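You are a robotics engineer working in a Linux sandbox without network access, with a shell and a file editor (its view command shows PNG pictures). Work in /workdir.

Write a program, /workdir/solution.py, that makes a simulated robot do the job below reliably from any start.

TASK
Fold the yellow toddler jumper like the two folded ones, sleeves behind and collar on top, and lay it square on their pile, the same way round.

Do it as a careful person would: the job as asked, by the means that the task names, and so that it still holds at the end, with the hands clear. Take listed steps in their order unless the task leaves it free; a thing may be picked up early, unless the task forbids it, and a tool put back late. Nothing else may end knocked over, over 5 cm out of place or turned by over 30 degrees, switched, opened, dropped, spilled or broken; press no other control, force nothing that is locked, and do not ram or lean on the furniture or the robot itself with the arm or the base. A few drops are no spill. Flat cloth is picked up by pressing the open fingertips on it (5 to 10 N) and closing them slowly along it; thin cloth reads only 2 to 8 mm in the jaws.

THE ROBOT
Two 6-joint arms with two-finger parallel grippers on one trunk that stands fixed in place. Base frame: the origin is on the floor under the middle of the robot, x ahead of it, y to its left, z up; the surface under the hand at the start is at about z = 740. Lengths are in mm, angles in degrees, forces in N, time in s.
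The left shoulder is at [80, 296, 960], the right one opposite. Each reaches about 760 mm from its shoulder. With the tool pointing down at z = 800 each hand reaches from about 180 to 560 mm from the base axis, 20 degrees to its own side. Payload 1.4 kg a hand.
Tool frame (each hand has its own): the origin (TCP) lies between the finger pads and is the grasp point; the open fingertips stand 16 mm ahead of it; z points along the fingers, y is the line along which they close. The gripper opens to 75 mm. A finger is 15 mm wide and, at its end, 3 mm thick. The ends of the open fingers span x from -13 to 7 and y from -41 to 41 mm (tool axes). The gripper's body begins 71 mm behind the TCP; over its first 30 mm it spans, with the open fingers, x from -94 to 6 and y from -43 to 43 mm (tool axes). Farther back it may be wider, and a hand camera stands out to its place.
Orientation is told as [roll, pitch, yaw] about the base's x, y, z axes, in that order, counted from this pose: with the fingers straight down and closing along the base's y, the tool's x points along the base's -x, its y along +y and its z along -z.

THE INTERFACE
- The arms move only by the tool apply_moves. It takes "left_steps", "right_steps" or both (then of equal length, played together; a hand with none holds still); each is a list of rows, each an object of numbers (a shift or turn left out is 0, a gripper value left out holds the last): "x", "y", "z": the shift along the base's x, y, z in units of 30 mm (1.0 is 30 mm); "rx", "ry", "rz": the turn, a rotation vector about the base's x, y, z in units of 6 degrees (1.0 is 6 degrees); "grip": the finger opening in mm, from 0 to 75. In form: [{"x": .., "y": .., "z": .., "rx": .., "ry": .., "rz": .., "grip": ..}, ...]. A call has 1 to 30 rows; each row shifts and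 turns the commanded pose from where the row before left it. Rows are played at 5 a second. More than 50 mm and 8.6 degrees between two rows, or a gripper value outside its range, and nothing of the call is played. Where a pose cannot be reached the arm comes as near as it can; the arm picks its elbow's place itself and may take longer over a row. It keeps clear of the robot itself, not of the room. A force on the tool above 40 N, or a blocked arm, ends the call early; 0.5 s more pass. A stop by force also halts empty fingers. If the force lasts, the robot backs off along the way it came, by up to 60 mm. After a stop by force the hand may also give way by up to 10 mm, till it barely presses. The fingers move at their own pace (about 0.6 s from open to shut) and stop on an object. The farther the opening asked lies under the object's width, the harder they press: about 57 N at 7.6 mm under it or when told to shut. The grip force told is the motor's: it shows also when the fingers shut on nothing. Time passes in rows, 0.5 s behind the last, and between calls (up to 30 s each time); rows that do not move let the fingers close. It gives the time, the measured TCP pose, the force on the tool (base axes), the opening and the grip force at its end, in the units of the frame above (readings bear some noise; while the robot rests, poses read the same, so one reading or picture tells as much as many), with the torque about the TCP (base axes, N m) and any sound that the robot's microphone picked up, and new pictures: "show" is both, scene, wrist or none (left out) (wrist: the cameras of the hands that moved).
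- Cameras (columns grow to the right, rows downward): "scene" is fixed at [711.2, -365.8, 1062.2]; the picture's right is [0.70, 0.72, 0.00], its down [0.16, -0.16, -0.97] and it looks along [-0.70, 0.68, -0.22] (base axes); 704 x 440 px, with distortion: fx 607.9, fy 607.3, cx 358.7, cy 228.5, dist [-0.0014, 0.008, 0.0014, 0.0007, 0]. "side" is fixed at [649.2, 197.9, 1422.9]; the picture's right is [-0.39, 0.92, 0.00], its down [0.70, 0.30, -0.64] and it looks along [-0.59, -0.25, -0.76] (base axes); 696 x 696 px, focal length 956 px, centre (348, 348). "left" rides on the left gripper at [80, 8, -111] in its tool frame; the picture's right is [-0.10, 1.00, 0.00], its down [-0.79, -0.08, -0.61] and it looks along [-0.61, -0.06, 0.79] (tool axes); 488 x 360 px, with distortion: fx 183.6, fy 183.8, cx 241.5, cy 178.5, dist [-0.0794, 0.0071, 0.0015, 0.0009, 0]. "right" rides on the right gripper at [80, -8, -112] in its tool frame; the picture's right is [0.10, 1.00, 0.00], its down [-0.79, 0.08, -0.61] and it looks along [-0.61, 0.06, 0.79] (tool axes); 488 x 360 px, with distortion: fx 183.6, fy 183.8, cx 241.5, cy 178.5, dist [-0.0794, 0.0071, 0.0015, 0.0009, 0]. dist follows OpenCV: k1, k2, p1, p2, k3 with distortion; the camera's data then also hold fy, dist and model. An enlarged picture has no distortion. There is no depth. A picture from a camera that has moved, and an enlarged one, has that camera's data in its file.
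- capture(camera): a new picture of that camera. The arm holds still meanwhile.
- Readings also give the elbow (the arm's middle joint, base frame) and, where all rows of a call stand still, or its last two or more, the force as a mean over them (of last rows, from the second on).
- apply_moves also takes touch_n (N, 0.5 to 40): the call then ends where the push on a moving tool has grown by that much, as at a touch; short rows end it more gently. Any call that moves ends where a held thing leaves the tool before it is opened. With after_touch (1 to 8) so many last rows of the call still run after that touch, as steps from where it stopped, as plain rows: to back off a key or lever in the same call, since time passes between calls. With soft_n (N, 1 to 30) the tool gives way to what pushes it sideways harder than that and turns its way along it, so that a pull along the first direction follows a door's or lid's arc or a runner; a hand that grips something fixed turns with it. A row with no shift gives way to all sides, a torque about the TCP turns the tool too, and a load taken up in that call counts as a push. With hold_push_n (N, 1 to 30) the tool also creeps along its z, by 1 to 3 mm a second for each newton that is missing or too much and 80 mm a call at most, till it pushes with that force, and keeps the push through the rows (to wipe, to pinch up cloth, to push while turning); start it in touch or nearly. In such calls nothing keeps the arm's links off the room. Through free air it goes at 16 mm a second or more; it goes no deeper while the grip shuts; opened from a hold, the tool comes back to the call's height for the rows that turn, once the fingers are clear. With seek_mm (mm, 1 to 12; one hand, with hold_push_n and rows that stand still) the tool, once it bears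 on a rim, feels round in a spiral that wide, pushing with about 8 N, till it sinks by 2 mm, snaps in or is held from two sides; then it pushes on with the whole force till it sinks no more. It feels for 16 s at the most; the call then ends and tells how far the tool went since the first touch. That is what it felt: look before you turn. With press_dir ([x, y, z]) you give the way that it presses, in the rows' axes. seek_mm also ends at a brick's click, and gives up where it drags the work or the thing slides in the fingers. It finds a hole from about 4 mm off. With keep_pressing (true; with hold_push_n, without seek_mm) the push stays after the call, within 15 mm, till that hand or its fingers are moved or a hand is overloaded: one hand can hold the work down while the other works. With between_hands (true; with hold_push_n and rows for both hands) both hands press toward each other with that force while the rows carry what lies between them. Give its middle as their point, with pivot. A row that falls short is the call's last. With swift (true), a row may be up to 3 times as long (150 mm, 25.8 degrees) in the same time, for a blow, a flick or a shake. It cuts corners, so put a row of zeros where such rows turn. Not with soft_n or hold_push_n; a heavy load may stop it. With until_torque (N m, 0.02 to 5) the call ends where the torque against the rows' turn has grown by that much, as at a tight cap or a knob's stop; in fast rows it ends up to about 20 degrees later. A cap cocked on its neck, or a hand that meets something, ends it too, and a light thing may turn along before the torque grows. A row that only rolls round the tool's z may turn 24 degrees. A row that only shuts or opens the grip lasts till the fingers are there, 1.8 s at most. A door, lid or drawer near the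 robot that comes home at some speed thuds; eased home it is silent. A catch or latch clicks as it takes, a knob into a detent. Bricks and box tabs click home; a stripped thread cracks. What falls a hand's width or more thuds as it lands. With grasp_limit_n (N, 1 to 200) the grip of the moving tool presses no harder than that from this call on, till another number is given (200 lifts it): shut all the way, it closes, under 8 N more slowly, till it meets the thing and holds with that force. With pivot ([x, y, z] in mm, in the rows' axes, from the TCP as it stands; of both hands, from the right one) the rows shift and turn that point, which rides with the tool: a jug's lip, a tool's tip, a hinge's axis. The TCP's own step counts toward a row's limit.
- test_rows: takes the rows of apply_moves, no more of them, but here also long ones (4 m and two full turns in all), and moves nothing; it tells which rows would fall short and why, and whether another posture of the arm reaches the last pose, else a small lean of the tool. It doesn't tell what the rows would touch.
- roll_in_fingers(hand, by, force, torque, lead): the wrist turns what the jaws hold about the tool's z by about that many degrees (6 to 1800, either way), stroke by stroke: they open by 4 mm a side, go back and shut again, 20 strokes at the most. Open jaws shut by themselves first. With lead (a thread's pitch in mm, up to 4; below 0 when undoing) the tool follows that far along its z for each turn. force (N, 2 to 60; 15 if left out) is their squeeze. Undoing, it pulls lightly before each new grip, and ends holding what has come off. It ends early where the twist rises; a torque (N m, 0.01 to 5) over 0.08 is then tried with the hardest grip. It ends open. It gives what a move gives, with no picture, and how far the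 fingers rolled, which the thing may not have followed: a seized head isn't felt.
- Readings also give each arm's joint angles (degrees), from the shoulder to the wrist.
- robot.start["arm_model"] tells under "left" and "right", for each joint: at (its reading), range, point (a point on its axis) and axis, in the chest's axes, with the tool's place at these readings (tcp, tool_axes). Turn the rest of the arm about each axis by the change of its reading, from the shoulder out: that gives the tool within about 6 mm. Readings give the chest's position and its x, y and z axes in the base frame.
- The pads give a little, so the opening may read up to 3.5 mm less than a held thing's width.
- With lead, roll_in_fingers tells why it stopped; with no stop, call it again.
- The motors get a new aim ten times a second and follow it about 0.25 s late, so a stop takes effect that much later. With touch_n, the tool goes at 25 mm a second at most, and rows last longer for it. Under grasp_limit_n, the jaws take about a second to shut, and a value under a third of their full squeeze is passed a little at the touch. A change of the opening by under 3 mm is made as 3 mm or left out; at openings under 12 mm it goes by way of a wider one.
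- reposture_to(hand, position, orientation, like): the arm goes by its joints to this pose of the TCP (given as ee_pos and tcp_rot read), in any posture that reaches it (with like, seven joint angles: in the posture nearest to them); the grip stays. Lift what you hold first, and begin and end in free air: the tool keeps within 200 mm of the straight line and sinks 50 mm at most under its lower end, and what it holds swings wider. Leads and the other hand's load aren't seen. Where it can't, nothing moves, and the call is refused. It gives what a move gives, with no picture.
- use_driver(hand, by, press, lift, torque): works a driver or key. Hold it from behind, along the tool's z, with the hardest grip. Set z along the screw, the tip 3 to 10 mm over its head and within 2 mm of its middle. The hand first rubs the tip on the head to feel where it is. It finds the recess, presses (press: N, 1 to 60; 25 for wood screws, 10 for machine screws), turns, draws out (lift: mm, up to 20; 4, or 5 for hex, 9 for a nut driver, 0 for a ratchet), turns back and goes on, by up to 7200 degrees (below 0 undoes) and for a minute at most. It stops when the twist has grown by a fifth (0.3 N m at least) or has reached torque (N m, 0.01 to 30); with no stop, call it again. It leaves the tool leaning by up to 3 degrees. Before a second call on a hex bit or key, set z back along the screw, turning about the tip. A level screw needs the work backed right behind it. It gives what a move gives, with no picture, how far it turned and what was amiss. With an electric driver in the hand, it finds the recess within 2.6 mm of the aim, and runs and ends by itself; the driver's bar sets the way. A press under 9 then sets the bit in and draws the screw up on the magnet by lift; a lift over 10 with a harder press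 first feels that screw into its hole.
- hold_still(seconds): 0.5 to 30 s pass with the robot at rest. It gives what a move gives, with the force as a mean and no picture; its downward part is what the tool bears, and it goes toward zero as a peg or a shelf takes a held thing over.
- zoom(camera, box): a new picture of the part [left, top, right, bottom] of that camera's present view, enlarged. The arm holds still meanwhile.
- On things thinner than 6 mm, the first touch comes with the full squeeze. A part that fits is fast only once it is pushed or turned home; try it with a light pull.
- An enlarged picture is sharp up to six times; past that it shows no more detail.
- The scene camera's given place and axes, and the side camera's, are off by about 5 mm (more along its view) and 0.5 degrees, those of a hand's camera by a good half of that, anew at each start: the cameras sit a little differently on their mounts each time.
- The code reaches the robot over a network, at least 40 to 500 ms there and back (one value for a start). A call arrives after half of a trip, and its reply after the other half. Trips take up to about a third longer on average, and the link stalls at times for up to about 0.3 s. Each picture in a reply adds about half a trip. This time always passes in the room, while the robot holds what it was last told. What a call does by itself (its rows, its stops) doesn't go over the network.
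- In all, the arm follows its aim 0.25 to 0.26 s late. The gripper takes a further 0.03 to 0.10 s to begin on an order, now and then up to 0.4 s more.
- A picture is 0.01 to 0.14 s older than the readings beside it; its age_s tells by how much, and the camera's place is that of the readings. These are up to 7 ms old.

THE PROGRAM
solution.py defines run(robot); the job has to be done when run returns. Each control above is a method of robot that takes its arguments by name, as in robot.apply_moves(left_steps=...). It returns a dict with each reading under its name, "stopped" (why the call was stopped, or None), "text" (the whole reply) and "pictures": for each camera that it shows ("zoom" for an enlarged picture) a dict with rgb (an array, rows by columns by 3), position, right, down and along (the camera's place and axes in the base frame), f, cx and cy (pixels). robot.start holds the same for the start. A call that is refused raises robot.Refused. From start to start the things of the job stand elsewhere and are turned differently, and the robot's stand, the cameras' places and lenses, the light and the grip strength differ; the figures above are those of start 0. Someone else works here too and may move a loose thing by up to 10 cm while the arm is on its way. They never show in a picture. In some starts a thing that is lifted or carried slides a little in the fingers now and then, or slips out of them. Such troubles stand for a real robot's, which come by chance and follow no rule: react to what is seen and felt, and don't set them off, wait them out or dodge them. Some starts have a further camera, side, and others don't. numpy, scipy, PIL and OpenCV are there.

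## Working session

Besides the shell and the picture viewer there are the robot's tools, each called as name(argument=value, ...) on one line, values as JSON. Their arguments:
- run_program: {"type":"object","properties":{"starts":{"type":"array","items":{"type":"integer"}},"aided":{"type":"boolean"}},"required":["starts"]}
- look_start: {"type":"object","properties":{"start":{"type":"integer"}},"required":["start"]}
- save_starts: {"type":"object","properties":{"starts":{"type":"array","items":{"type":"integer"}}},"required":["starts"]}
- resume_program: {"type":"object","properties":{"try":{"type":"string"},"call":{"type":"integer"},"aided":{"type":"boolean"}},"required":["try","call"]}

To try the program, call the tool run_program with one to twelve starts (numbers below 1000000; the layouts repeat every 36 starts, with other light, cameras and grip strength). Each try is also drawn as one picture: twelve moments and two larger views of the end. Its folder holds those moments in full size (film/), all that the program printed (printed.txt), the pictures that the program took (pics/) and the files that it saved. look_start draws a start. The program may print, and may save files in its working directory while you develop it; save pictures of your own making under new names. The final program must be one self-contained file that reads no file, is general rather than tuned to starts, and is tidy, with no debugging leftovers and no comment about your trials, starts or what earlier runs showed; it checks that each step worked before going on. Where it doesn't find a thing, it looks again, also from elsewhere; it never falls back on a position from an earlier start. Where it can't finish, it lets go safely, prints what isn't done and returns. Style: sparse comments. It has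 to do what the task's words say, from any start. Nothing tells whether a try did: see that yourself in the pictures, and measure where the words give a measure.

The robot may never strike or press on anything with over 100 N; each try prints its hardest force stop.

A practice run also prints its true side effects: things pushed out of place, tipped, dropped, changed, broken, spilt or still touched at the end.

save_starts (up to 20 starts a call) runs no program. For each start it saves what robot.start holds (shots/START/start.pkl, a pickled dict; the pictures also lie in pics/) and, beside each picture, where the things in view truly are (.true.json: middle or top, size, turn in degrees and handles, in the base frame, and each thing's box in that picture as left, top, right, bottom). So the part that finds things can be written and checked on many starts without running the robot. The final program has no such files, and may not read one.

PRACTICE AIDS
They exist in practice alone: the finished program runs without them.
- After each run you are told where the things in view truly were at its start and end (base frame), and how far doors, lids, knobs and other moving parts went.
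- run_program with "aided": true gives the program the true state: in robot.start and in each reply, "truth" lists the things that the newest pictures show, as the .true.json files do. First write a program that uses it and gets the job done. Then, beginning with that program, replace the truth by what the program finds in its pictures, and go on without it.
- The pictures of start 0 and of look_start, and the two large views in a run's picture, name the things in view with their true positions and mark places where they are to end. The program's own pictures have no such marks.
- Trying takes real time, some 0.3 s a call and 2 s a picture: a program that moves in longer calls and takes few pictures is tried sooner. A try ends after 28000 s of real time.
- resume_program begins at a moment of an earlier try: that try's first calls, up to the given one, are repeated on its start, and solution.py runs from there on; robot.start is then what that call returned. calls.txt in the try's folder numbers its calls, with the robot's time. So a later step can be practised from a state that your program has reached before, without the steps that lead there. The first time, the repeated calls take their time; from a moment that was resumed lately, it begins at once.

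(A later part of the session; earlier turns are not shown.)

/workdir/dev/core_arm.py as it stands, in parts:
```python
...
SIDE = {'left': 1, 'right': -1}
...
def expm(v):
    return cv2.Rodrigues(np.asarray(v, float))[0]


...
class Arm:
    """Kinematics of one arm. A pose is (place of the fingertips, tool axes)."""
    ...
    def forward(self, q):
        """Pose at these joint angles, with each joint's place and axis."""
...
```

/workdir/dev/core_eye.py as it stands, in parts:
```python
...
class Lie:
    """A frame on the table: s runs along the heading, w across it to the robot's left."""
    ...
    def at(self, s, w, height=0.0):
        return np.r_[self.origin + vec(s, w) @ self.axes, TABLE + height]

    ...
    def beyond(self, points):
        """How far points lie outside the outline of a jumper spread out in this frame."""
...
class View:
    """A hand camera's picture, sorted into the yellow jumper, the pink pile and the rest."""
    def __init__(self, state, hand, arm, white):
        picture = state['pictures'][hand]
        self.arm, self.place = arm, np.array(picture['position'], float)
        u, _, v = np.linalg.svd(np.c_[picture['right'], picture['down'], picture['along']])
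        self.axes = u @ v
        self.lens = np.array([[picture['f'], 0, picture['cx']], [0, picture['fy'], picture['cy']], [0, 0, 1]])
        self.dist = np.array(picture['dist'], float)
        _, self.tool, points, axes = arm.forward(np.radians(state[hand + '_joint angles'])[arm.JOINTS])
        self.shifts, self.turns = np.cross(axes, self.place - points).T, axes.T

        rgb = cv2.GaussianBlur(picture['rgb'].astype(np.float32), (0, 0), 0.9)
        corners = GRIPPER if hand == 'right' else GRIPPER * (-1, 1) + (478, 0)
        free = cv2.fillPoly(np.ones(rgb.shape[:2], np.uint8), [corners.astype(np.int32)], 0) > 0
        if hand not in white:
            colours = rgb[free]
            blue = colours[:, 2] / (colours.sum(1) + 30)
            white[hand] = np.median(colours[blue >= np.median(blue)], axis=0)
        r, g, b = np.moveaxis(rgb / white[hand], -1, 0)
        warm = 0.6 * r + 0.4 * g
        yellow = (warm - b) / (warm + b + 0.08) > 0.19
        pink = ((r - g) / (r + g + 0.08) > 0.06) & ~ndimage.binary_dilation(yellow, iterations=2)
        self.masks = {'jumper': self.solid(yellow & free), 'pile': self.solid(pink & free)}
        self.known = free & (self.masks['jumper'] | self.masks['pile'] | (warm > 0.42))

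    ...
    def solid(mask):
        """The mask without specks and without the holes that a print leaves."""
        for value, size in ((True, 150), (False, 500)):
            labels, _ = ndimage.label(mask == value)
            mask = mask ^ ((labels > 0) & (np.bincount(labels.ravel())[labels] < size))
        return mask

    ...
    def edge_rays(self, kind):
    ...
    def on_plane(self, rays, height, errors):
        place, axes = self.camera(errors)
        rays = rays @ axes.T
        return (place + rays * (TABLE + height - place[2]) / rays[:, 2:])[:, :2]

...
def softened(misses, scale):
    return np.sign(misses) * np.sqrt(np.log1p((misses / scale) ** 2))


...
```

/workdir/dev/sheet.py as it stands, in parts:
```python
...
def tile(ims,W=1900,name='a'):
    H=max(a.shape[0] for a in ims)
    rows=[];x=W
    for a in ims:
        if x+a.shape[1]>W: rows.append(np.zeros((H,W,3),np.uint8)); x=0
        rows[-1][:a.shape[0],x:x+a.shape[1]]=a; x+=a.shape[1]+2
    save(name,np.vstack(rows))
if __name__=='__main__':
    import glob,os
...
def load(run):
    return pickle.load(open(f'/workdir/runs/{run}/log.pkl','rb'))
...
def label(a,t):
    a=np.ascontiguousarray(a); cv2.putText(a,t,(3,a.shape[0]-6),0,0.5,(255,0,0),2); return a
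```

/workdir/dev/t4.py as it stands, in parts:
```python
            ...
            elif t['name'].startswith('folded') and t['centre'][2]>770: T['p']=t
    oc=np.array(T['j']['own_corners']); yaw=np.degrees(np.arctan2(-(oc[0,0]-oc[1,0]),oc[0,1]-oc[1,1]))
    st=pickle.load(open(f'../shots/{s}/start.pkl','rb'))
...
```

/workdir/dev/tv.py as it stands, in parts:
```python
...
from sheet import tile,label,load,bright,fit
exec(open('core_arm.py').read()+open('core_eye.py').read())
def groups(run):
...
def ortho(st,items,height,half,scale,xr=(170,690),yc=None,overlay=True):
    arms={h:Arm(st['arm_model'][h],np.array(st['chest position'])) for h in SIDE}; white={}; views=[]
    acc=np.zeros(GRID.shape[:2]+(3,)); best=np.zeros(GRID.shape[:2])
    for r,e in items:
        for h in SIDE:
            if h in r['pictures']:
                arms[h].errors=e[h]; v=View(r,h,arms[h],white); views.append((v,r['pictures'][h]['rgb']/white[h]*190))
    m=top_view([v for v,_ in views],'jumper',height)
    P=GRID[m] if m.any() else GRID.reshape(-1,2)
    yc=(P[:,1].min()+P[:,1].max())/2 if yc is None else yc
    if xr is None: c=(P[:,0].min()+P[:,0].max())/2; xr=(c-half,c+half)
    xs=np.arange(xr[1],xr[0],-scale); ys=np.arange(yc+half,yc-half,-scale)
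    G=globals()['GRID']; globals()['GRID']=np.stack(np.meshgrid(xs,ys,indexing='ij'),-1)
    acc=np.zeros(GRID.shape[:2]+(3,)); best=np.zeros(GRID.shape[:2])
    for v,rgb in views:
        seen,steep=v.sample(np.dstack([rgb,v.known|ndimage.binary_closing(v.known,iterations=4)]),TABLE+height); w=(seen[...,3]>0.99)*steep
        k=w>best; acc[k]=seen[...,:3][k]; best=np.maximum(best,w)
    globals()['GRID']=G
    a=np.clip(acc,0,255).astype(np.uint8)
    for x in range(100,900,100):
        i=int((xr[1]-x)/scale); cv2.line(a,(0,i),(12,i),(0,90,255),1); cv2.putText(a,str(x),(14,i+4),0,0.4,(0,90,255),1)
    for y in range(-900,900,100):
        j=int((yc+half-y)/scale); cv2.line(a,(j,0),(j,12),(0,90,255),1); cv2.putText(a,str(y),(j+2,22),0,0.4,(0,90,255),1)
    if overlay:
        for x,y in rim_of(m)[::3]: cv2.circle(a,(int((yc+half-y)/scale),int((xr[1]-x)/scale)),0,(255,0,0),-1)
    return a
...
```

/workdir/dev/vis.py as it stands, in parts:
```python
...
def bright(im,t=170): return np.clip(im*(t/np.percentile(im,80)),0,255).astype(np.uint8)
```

View /workdir/v/a.png

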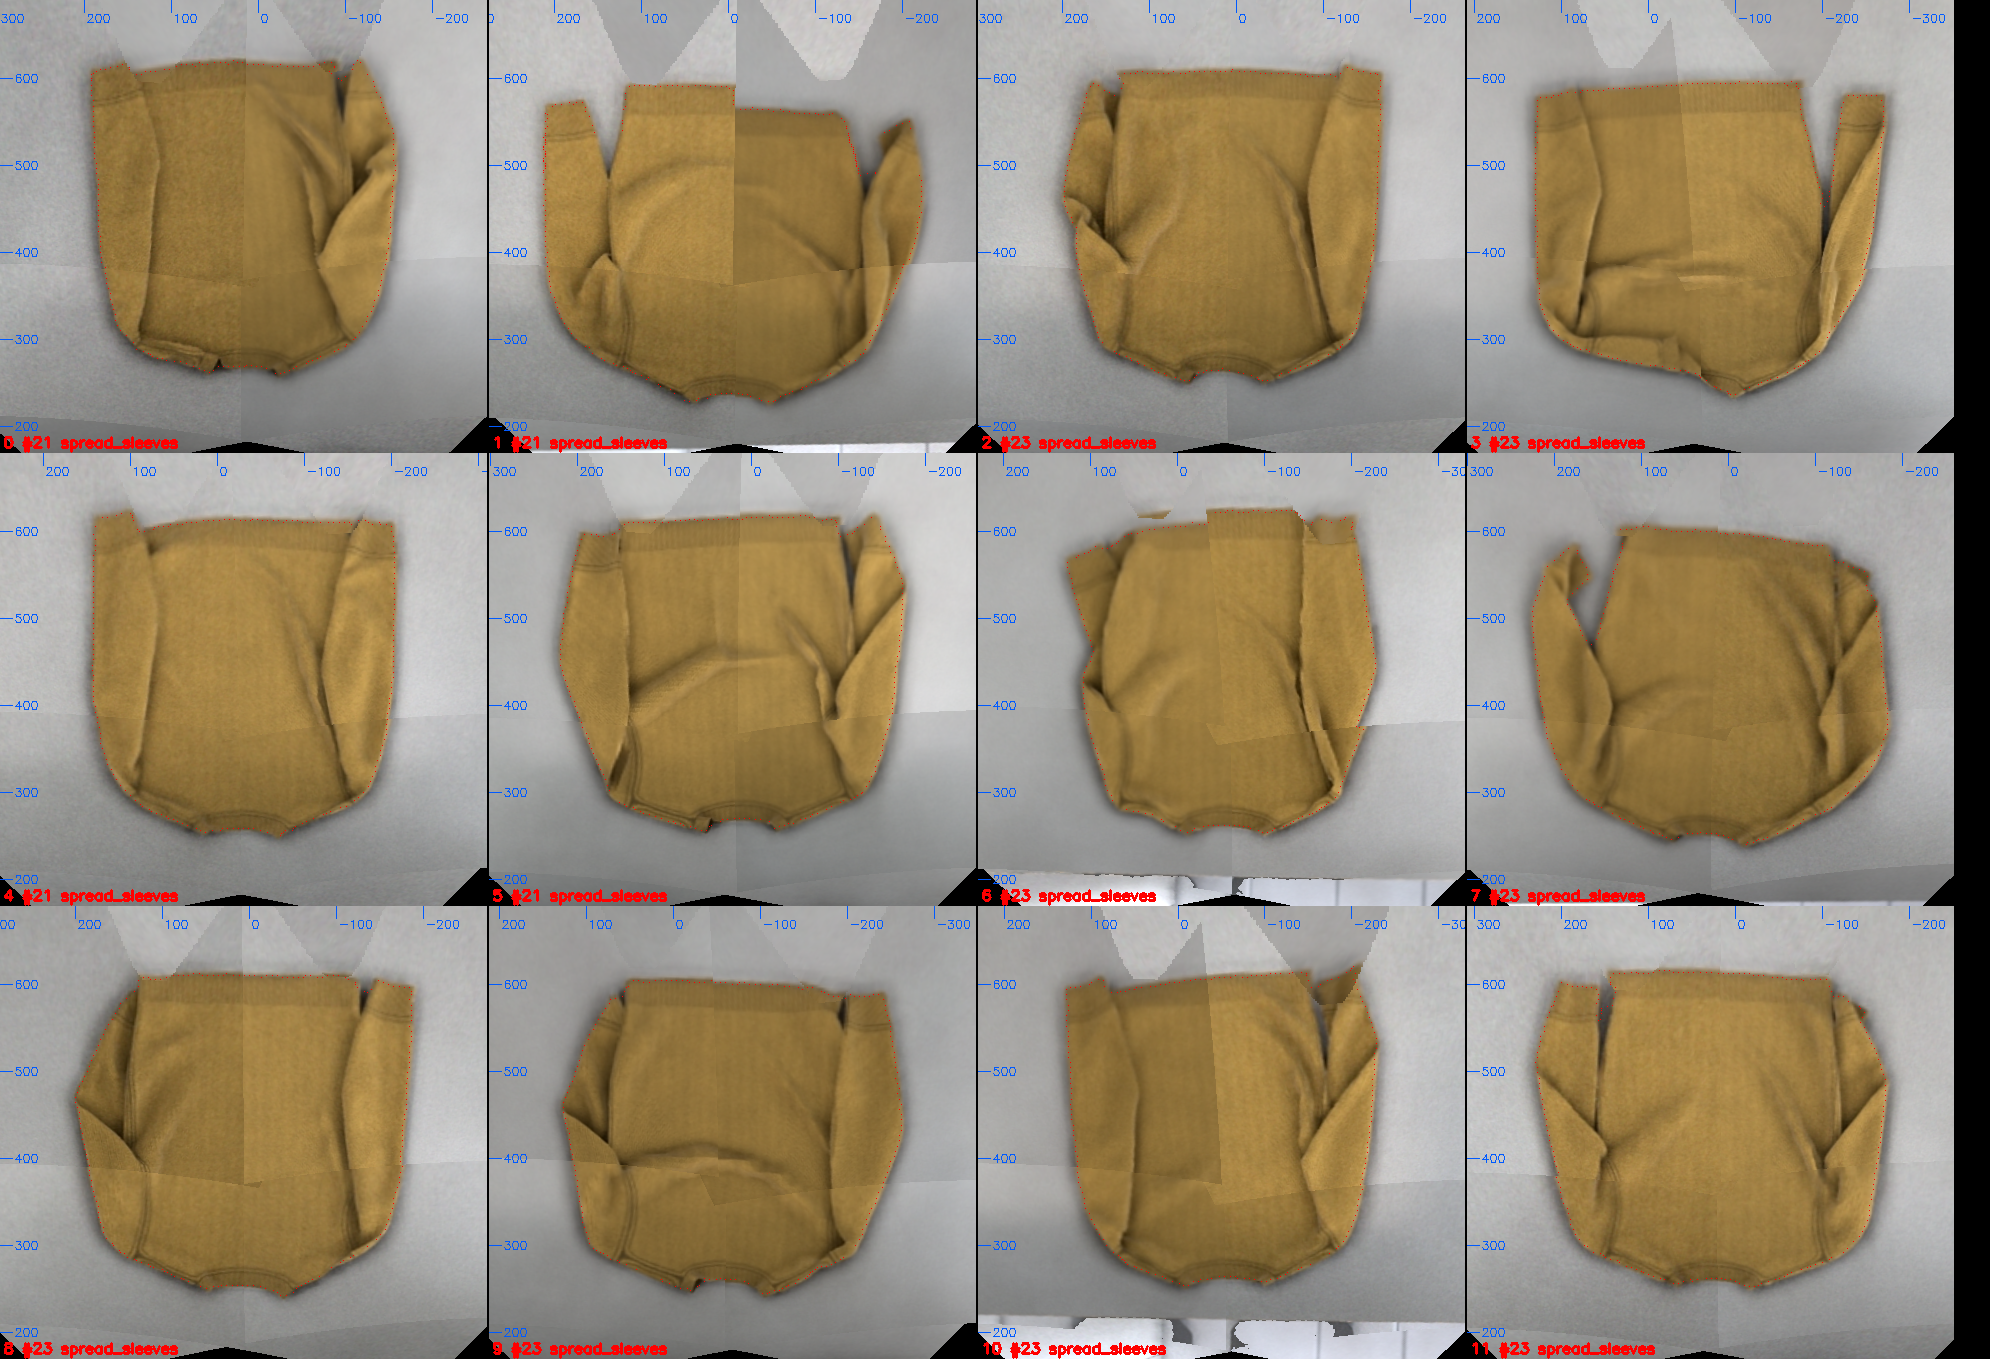

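```bash
cd /workdir/dev; cat > cal4.py <<'E'
import pickle,json,glob,sys
from sheet import load
exec(open('core_arm.py').read()+open('core_eye.py').read())
np.set_printoptions(precision=1,suppress=True,linewidth=190)
def truth(s):
    for f in glob.glob(f'../shots/{s%36}/pics/*.true.json'):
        for t in json.load(open(f))['things']:
            if 'neck' in t:
                oc=np.array(t['own_corners']); yaw=np.degrees(np.arctan2(-(oc[0,0]-oc[1,0]),oc[0,1]-oc[1,1]))
                l=Lie(*t['neck'][:2],180+yaw); return Lie(*l.at(-5,0)[:2],180+yaw)
def getviews(run,upto='turn_over/pinch'):
    st,log=load(run); arms={h:Arm(st['arm_model'][h],np.array(st['chest position'])) for h in SIDE}; white={}; V={h:[] for h in SIDE}
    for t,r,e in log:
        if t==upto: break
        for h in SIDE:
            if h in r.get('pictures',{}):
                v=View(r,h,arms[h],white); v.q=np.radians(r[h+'_joint angles'])[Arm.JOINTS]; v.rays=v.edge_rays('jumper'); v.hand=h; V[h].append(v)
    return st,arms,V
if __name__=='__main__':
  for s in range(12):
    st,arms,V=getviews(f'012_start{s}'); lie=truth(s)
    for h in SIDE:
        S=np.r_[np.radians([1,1.5,1.5,4,4,4]),[3]*3,np.radians([.35]*3)]
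        mis=lambda p:[lie.beyond(v.on_plane(v.rays,2,p*S)) for v in V[h]]
        p=np.zeros(12)
        for sc in (20,8,4,2): p=least_squares(lambda p:np.r_[0.5*softened(np.concatenate(mis(p)),sc),p],p,max_nfev=15).x
        e=p*S; print(s,h[0],np.degrees(e[:6]),e[6:9],np.degrees(e[9:]),np.array([np.percentile(abs(m),70) for m in mis(p)]))
E
python3 cal4.py
```

```text
0 l [ 0.3 -0.9  2.5 -3.  -1.1  2.1] [ 5.2  4.2 -0.8] [ 0.2 -1.4 -0.1] [ 1.9 77.   2.3  1.7  4.6  4.  82.6]
0 r [ 1.3 -0.5  0.5 -0.2  1.8 -4.7] [2.  3.7 1.3] [ 0.1 -0.9 -0.1] [1.8 2.9 3.2 1.  9.3 1.7 1.6]
1 l [ 1.3 -0.4 -0.5 -0.4  1.8  1.7] [ 4.7 -1.3  9.3] [ 0.5 -0.9  0. ] [2.  1.7 1.4 1.4 2.2 2.6 5. ]
1 r [ 0.8 -2.9  4.1 -5.7 -1.1  0.8] [8.  5.7 3.7] [ 0.3 -0.9 -0.2] [ 3.5 22.6  4.2  1.3 11.3  3.5  4.3]
2 l [ 0.7 -0.3  0.3 -0.6  0.4 -1.5] [5.8 0.4 3.8] [ 0.2 -1.5  0. ] [2.7 1.9 1.  1.3 1.8 2.4 5. ]
2 r [ 0.3 -0.2  1.2 -0.1  0.2  1.9] [-0.2 -0.7  1.6] [-0.  -0.9  0. ] [2.3 2.4 2.  0.9 1.4 2.6 2.5]
3 l [ 0.5 -0.4  0.5  0.   0.4  2.3] [6.2 1.1 0.1] [ 0.3 -0.9 -0. ] [2.4 1.7 1.1 1.2 2.  1.9 3. ]
3 r [0.8 0.3 0.4 0.9 0.6 0.1] [-0.8 -0.2 -1.7] [-0.2 -0.5  0. ] [1.8 1.3 0.7 1.1 2.9 2.2 1. ]
4 l [ 0.6 -0.   0.7  0.9  0.9  2. ] [3.3 2.7 1. ] [ 0.1 -1.  -0.1] [1.9 1.9 0.5 1.1 1.4 2.2 2. ]
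4 r [ 0.7  0.   0.   0.  -0.3 -3. ] [ 1.  -0.9  1.4] [-0.1 -1.3 -0. ] [ 1.9  1.7  0.5  1.   2.   2.5 81.8]
5 l [ 0.5  0.6 -0.5  1.  -0.1 -0.2] [ 4.1  2.7 -4.1] [-0.  -1.  -0.1] [1.9 3.6 1.4 1.5 1.3 2.1 2.9]
5 r [-0.3  1.6 -1.9  3.6 -0.8  0.2] [-0.4 -3.8 -1.4] [-0.2 -0.8  0.1] [1.9 3.7 1.6 1.  2.5 2.5 1.5]
6 l [ 0.9  0.6 -0.9  1.2  2.  -1.6] [ 4.3 -1.5  1.4] [-0.3 -1.4  0.1] [2.5 3.1 1.4 1.3 1.9 2.2 2.4]
6 r [ 1.   1.7 -0.9  2.7  1.8  0.5] [-3.6 -3.4 -0.3] [ 0.1 -0.4  0.1] [3.2 1.4 1.6 0.9 4.6 4.3 2.1]
7 l [-0.4 -0.3  0.3  0.1 -2.5  1.7] [3.3 2.6 1.6] [ 0.5 -0.9 -0.1] [1.9 2.8 1.1 1.4 2.1 2.6 3.7]
7 r [ 1.2 -0.7  0.1 -1.5  1.4 -1.8] [1.4 4.9 9.3] [ 0.2 -1.5 -0.2] [2.8 1.6 1.5 2.  3.3 2.6 4.4]
8 l [ 0.4  0.7  0.6  0.2 -0.6  1.5] [-0.3  4.  -0.2] [ 0.3 -0.8 -0.1] [ 1.5  1.7  0.9  1.2  1.8  1.6 89.5]
8 r [ 0.2  0.3  0.7  0.1 -1.1  0.6] [-1.4 -2.2  1.8] [-0.3 -1.3  0.1] [ 1.7  1.5  1.3  1.1  1.4  1.8 76.4]
9 l [ 1.2  0.6 -0.4  0.8  2.8  1.3] [ 1.5 -0.5  1.9] [-0.4 -0.9  0. ] [ 2.8 79.2 85.   1.1  4.   1.4  1.9]
9 r [ 0.9  0.2  0.4 -1.4  1.  -2.6] [5.9 3.5 3.1] [ 0.1 -1.  -0.1] [ 3.2 76.9  1.   1.4  2.1  2.9  4.8]
10 l [ 0.4 -0.3 -0.1 -0.4 -1.2 -0.7] [8.4 0.7 5.6] [ 0.5 -1.4  0. ] [3.1 2.2 0.7 1.3 1.8 2.7 4.9]
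10 r [ 0.   1.2 -1.2  2.8 -0.1 -1.5] [2.3 1.7 1.4] [ 0.2 -0.3 -0.1] [2.3 1.5 1.  1.1 1.5 2.3 2. ]
11 l [ 0.4  0.4  0.7  0.8 -0.9 -1.1] [ 5.7  7.1 -6.8] [-0.  -0.9 -0.2] [ 1.6 29.8  2.   1.6  1.6  1.7  1.3]
11 r [ 0.5  0.4  0.5  0.7 -0.6  2.4] [ 0.3 -2.7  1.5] [-0.4 -0.8  0.1] [1.4 1.8 1.1 1.4 2.7 1.7 1.3]
```

```bash
cd /workdir/dev; cat > t8.py <<'E'
from cal4 import *
from sheet import tile,label,bright
ims=[]
for s,h,ks in ((0,'left',(1,4,6)),(1,'right',(1,4)),(9,'left',(1,2)),(8,'right',(6,))):
    st,log=load(f'012_start{s}'); st,arms,V=getviews(f'012_start{s}')
    pics=[r['pictures'][h] for t,r,e in log if h in r.get('pictures',{})]
    for k in ks:
        a=bright(pics[k]['rgb'],150).copy(); v=V[h][k]
        m=v.masks['jumper']; a[m&~ndimage.binary_erosion(m)]=(255,0,0); a[~v.known]=a[~v.known]*(1,1,0)+(0,0,160)
        ims.append(label(a[::-1,::-1],f'{s} {h} {k}'))
tile(ims,1980)
E
python3 t8.py
```

```text
(no output)
```

View /workdir/v/a.png

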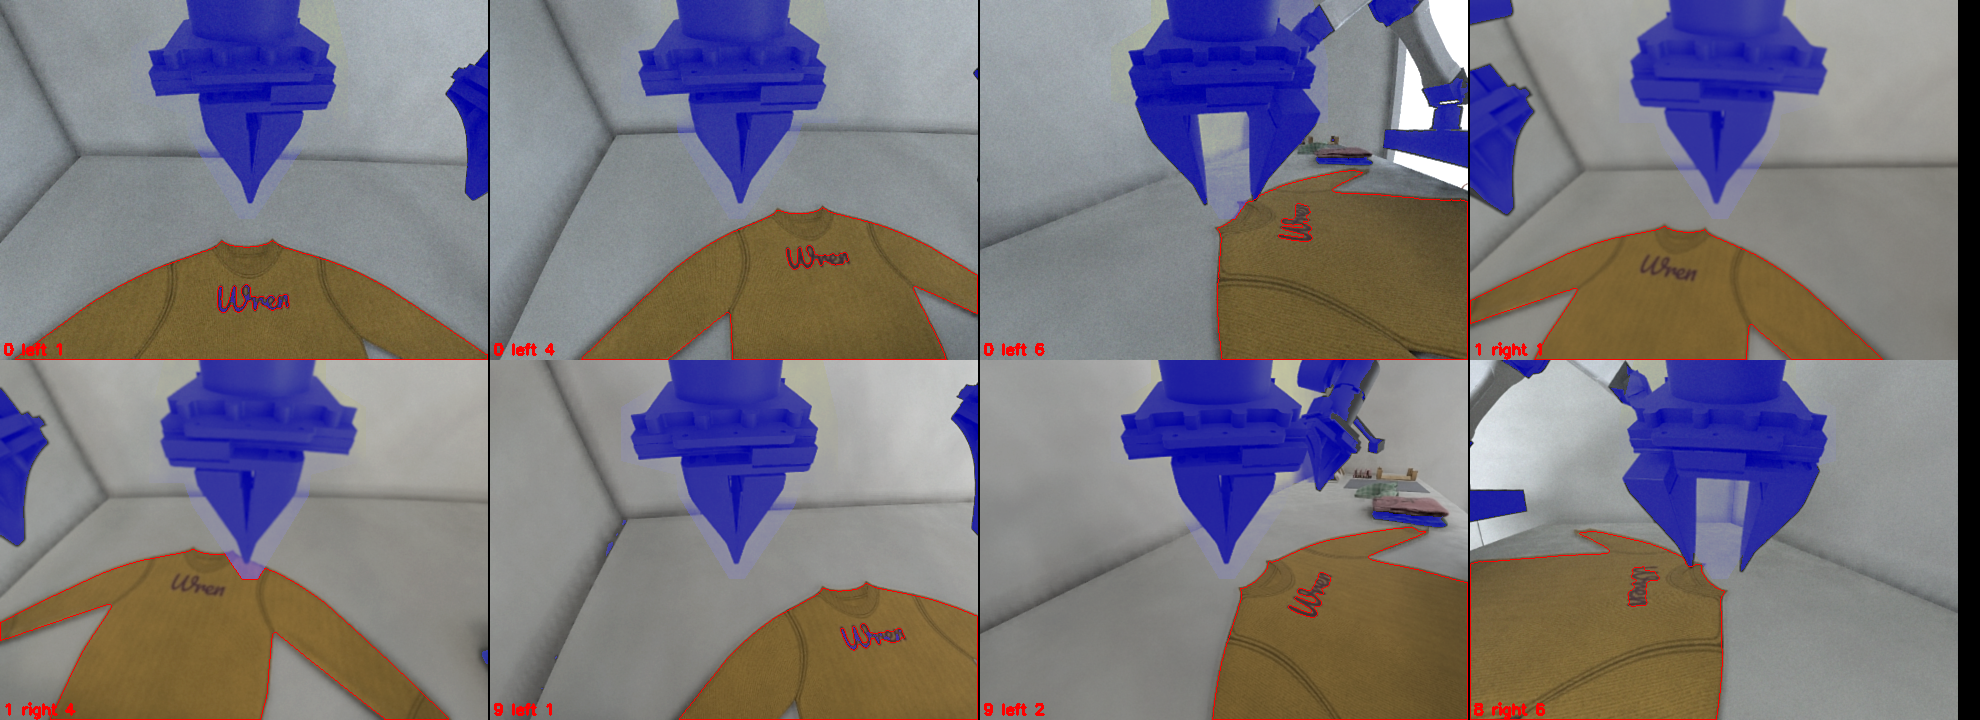

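```bash
cd /workdir/dev; python3 - <<'E'
s=open('core_eye.py').read()
s=s.replace('''        """The mask without specks and without the holes that a print leaves."""
        for value, size in ((True, 150), (False, 500)):''','''        """The mask without specks and without the holes that a print leaves."""
        for value, size in ((True, 150), (False, 2500)):''')
open('core_eye.py','w').write(s)
E
cat > cal5.py <<'E'
from cal4 import *
for s in (0,1,5,8):
    st,arms,V=getviews(f'012_start{s}'); lie=truth(s)
    for h in SIDE:
        print(s,h)
        for v in V[h]:
            tip=arms[h].forward(v.q)[0]
            def mis(p):
                E=expm(np.radians(p[3:])); place=tip+p[:3]+E@(v.place-tip); r=v.rays@(E@v.axes).T
                return lie.beyond(place+r*(742-place[2])/r[:,2:])
            p=np.zeros(6)
            for sc in (20,8,4,2):
                o=least_squares(lambda p:np.r_[0.7*softened(mis(p),sc),p/(30,30,30,10,10,10)],p,max_nfev=15); p=o.x
            sd=np.sqrt(np.diag(np.linalg.inv(o.jac.T@o.jac)))
            print('  ',np.degrees(v.q).round(),'d',p[:3],'rot',p[3:],'tool',v.tool.T@p[3:],'sd',sd[[0,1,2,4]],round(np.percentile(abs(mis(p)),70),1),len(v.rays))
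E
python3 cal5.py
```

```text
0 left
   [30. 18. 87. 74. 90. 29.] d [-7.9 -0.7 -2.5] rot [-2.2 -2.9  1.9] tool [ 2.2 -2.9 -1.9] sd [1.2 1.  0.6 0.2] 1.3 234
   [21. 45. 46. 81. 90. 21.] d [-1.5 -5.1 -2.5] rot [-1.5 -1.6  1.9] tool [ 1.2 -1.7 -2. ] sd [7.2 7.9 5.2 1.1] 0.8 119
   [  1.  27.  96.  36.  68. -45.] d [-13.8   1.    5.2] rot [-2.  -4.9  2.2] tool [-3.2 -4.6 -0.7] sd [ 9.2 10.3 21.5  4.4] 1.7 55
   [ -1.  26.  86.  69.  90. -56.] d [-0.9 -1.5 -5.7] rot [-2.8 -2.9  1.7] tool [-0.8 -4.  -1.7] sd [1.2 1.  2.1 0.4] 0.7 164
   [ 7. 38. 61. 81. 90.  7.] d [-6.   3.5 -0.7] rot [-2.4 -3.8  1.5] tool [ 2.4 -3.8 -1.5] sd [4.6 2.1 4.6 0.5] 0.8 134
   [ 6.  6. 99. 74. 90.  6.] d [-5.3 -1.  -2. ] rot [-1.8 -3.9  1.6] tool [ 1.8 -3.9 -1.6] sd [1.1 0.7 0.9 0.2] 1.2 209
   [  3.  37.  95.  31.  59. -58.] d [-2.8  5.3  0.2] rot [-7.2 -0.   2. ] tool [ 1.3 -6.6 -3.3] sd [11.4 17.6 17.1  8.4] 0.4 37
0 right
   [29. 19. 87. 74. 90. 29.] d [-7.3  3.2  0.3] rot [-1.9 -3.2  6.3] tool [ 1.9 -3.2 -6.4] sd [1.1 1.1 1.4 0.2] 1.2 187
   [21. 45. 46. 81. 90. 21.] d [-1.2  8.7  3. ] rot [-2.8 -0.9  5.6] tool [ 2.  -0.6 -5.9] sd [ 9.1  6.7 21.   2.8] 0.9 79
   [ 29.  38.  78.  35.  80. -18.] d [-11.9   0.2   0.2] rot [-4.  -5.9  2.5] tool [ 4.9 -0.8 -5.7] sd [12.4  9.1 22.   6.4] 1.5 45
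   [ 29.  39.  64.  77.  90. -26.] d [ 0.8  2.6 -4.1] rot [-0.2 -1.2  6.2] tool [ 1.1 -0.5 -6.2] sd [2.5 1.2 3.1 0.5] 0.9 146
   [33. 50. 39. 80. 89. 33.] d [-8.4 -4.9 -2.1] rot [-2.1 -3.4  6. ] tool [ 1.1 -2.7 -6.6] sd [4.9 2.  4.8 0.4] 0.9 139
   [40. 28. 71. 81. 90. 39.] d [-5.4  1.4 -0. ] rot [-1.6 -2.7  5.9] tool [ 1.6 -2.7 -5.9] sd [1.3 0.9 0.9 0.2] 1.6 202
   [ 26.  44.  84.  22.  66. -26.] d [-0.1 -8.  -5.8] rot [4.6 0.5 2.6] tool [-3.9 -3.6 -0.7] sd [11.  17.7 16.9  8.1] 0.5 36
1 left
   [29. 19. 87. 74. 90. 30.] d [-3.2 -6.6 -6. ] rot [ 0.3 -3.5  0.5] tool [-0.2 -3.5 -0.5] sd [0.8 1.  0.6 0.2] 1.4 231
   [21. 44. 48. 80. 90. 21.] d [-5.  -7.1 -2. ] rot [ 0.2 -3.2  0.4] tool [-0.2 -3.2 -0.2] sd [1.3 1.1 0.8 0.2] 0.9 204
   [ 15.  29.  93.  33.  73. -31.] d [6.5 2.6 0.8] rot [-3.8  1.4  0.2] tool [ 3.  -2.  -1.9] sd [19.1  8.5 23.4  6.4] 0.5 45
   [ 14.  28.  82.  70.  90. -41.] d [-2.7 -5.3 -5.1] rot [ 0.3 -2.7  0.3] tool [-2.4 -1.3 -0.2] sd [1.2 1.  1.2 0.4] 0.9 155
   [20. 41. 54. 81. 90. 20.] d [-3.2 -4.6 -4.3] rot [ 0.2 -3.2  0.2] tool [-0.2 -3.2 -0.1] sd [1.2 0.9 0.6 0.2] 1.2 213
   [23. 12. 92. 75. 90. 23.] d [-3.  -4.1 -7. ] rot [ 0.3 -3.7  0.6] tool [-0.3 -3.7 -0.6] sd [0.9 0.9 1.  0.2] 1.4 208
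   [ 10.  58.  57.  45.  57. -52.] d [-5.8 -3.6 -0.5] rot [0.  1.4 1.7] tool [-0.   0.5 -2.1] sd [13.1 16.8 19.5  8.9] 0.4 35
1 right
   [29. 18. 87. 74. 90. 29.] d [-8.3 15.  -5.7] rot [ 3.4 -5.9  0.5] tool [-3.4 -5.9 -0.5] sd [0.9 1.  0.8 0.2] 1.9 222
   [21. 45. 44. 81. 90. 21.] d [-8.9 12.  15.5] rot [ 3.4 -8.9  0.1] tool [-3.4 -8.9 -0.1] sd [4.8 1.8 3.3 0.4] 1.2 148
   [ 18.  30.  92.  32.  74. -29.] d [-4.1 15.1  7.4] rot [ 2.4 -5.4 -0.1] tool [ 2.3 -5.3 -1.2] sd [3.9 3.4 3.2 0.4] 1.4 72
   [ 17.  29.  80.  71.  90. -38.] d [-2.5  9.4 -7.5] rot [ 3.7 -5.7  0.5] tool [ 2.5 -6.3 -0.5] sd [1.6 0.8 1.1 0.4] 0.8 158
   [22. 43. 52. 82. 90. 22.] d [-9.4 10.3 -2.7] rot [ 2.8 -6.1  0.5] tool [-2.8 -6.1 -0.5] sd [1.2 0.9 0.8 0.2] 1.1 209
   [26. 14. 91. 75. 90. 26.] d [-9.5 12.6 -8.5] rot [ 2.8 -5.6  0.3] tool [-2.8 -5.7 -0.3] sd [0.9 1.  1.  0.2] 2.0 211
   [ 12.  54.  65.  39.  64. -42.] d [-0.9 10.1 -3.5] rot [-1.5  1.6 -1.1] tool [0.1 2.  1.4] sd [12.2 15.9 23.2  9.4] 0.3 36
5 left
   [30. 18. 88. 74. 90. 30.] d [-10.5   2.7   3.7] rot [ 0.3 -1.2 -0.6] tool [-0.3 -1.2  0.6] sd [1.  0.9 0.5 0.2] 1.4 269
   [21. 45. 46. 80. 90. 21.] d [-9.2  0.6  4.2] rot [ 0.6 -0.  -0.4] tool [-0.6  0.   0.5] sd [ 7.8 11.4  6.7  1.2] 0.9 113
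   [  7.  27.  96.  34.  70. -38.] d [-10.3   5.7  -0.8] rot [-1.1 -1.7 -0. ] tool [-0.5 -1.9  0.3] sd [11.6  9.5 21.7  4.8] 1.2 48
   [  5.  26.  86.  69.  90. -50.] d [-4.   0.1  3.3] rot [-1.1 -0.5 -0.9] tool [ 0.2 -1.2  0.9] sd [1.4 1.  1.5 0.4] 0.8 163
   [13. 39. 58. 81. 90. 13.] d [-9.9  2.1  6. ] rot [-0.  -0.7 -0.8] tool [ 0.  -0.7  0.8] sd [1.4 1.1 1.  0.3] 0.9 187
   [13.  8. 96. 75. 90. 13.] d [-9.3  1.3  6.1] rot [ 0.1 -1.1 -0.4] tool [-0.1 -1.1  0.4] sd [1.  0.9 0.8 0.2] 1.2 224
   [  5.  40.  89.  31.  57. -56.] d [-7.1  5.1 -4.7] rot [-3.8 -1.3  0.7] tool [-0.3 -4.  -0.7] sd [12.7 18.2 18.1  8.6] 0.4 36
5 right
   [29. 19. 87. 74. 90. 29.] d [-5.4 -6.7  1. ] rot [-0.5  2.3 -0.6] tool [0.5 2.3 0.6] sd [1.  0.8 1.  0.2] 1.4 220
   [21. 45. 47. 79. 90. 21.] d [-9.8 -6.8  1. ] rot [ 0.1  3.4 -0.4] tool [0.  3.4 0.6] sd [ 8.9  7.2 18.9  2.2] 0.9 89
   [ 24.  34.  86.  32.  78. -22.] d [-14.6 -13.7  -6. ] rot [-0.1 -0.3 -1.3] tool [ 0.9 -0.2  1. ] sd [13.   9.1 21.2  6.4] 1.2 50
   [ 24.  34.  73.  73.  90. -31.] d [-2.2 -5.5 -2.9] rot [ 1.3  3.2 -0.5] tool [-3.3  0.8  0.5] sd [2.  1.  2.2 0.5] 0.8 155
   [29. 47. 44. 81. 90. 29.] d [ -8.  -15.4  -2.1] rot [ 0.1  2.4 -0.1] tool [-0.   2.4  0.3] sd [4.6 1.8 4.9 0.4] 0.9 146
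   [35. 21. 81. 79. 90. 34.] d [-3.3 -8.8  2.3] rot [-0.8  2.3 -0.9] tool [0.8 2.3 0.9] sd [1.2 1.  1.  0.2] 1.3 201
   [ 22.  38.  93.  15.  68. -33.] d [-9.3 -7.6 -8.9] rot [ 3.4 -0.7 -0.1] tool [-0.6 -3.3  0.8] sd [14.2 17.6 17.9  8.5] 0.4 34
8 left
   [29. 19. 87. 74. 90. 29.] d [-4.6  2.1 -6. ] rot [-0.2  0.4  1.4] tool [ 0.2  0.4 -1.4] sd [0.9 0.8 0.7 0.2] 1.2 236
   [21. 45. 45. 80. 90. 21.] d [-12.1   2.2  -0.1] rot [-0.3  0.6  1.6] tool [ 0.   0.5 -1.7] sd [3.8 1.8 3.  0.4] 0.9 148
   [ 16.  30.  93.  32.  74. -30.] d [ 0.5  2.1 -5.7] rot [-3.7  4.3  0.5] tool [ 4.7 -0.1 -3.2] sd [18.5 11.6 23.2  7.4] 0.5 41
   [ 15.  29.  81.  70.  90. -40.] d [-3.4 -1.8 -7.7] rot [-1.6  1.   1.2] tool [ 1.7 -0.8 -1.2] sd [1.3 0.9 1.3 0.4] 0.7 157
   [21. 43. 51. 83. 90. 21.] d [-4.1  1.9 -4.2] rot [-0.6  0.9  1.1] tool [ 0.6  0.9 -1.1] sd [1.2 1.  0.8 0.2] 0.9 200
   [25. 13. 91. 76. 90. 24.] d [-3.8 -1.  -4.8] rot [-0.2  0.6  1.3] tool [ 0.2  0.6 -1.3] sd [1.  1.1 0.8 0.2] 1.3 209
   [ 14.  46.  78.  28.  62. -45.] d [ -1.9  -0.3 -16.2] rot [-9.   3.9  1.5] tool [ 4.7 -6.4 -5.9] sd [ 8.9 17.8 14.6  8. ] 0.5 37
8 right
   [30. 18. 87. 74. 90. 30.] d [-2.2  0.2 -5. ] rot [ 0.9 -0.3 -0.6] tool [-0.9 -0.3  0.6] sd [0.9 0.9 0.7 0.2] 1.4 247
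   [21. 45. 44. 82. 90. 21.] d [-5.   0.4 -1.3] rot [ 1.2 -0.3 -0.2] tool [-1.1 -0.4  0.4] sd [4.1 1.8 3.3 0.4] 1.0 147
   [ 16.  30.  93.  32.  74. -30.] d [-2.3 10.3 -0.2] rot [ 1.   1.2 -0.3] tool [-1.2  0.   1. ] sd [3.8 3.1 4.3 0.3] 1.2 69
   [ 16.  29.  81.  70.  90. -40.] d [-2.2  6.2 -5.3] rot [ 2.4  0.3 -0.3] tool [-1.6 -1.8  0.3] sd [2.2 0.9 1.8 0.5] 0.8 165
   [21. 43. 50. 83. 90. 21.] d [-2.6 -0.4 -3.5] rot [ 1.3 -0.3 -0.2] tool [-1.3 -0.3  0.2] sd [1.2 1.  0.8 0.2] 1.0 199
   [24. 14. 91. 76. 90. 24.] d [-2.3  1.5 -4.3] rot [ 0.9 -0.3 -0.6] tool [-0.9 -0.3  0.6] sd [1.  1.  0.9 0.2] 1.5 214
   [ 14.  48.  77.  29.  63. -45.] d [-4.5  0.2 -7.6] rot [ 8.6  2.  -0.5] tool [-3.9 -6.9  3.8] sd [ 9.3 17.8 14.8  8.1] 0.4 37
```

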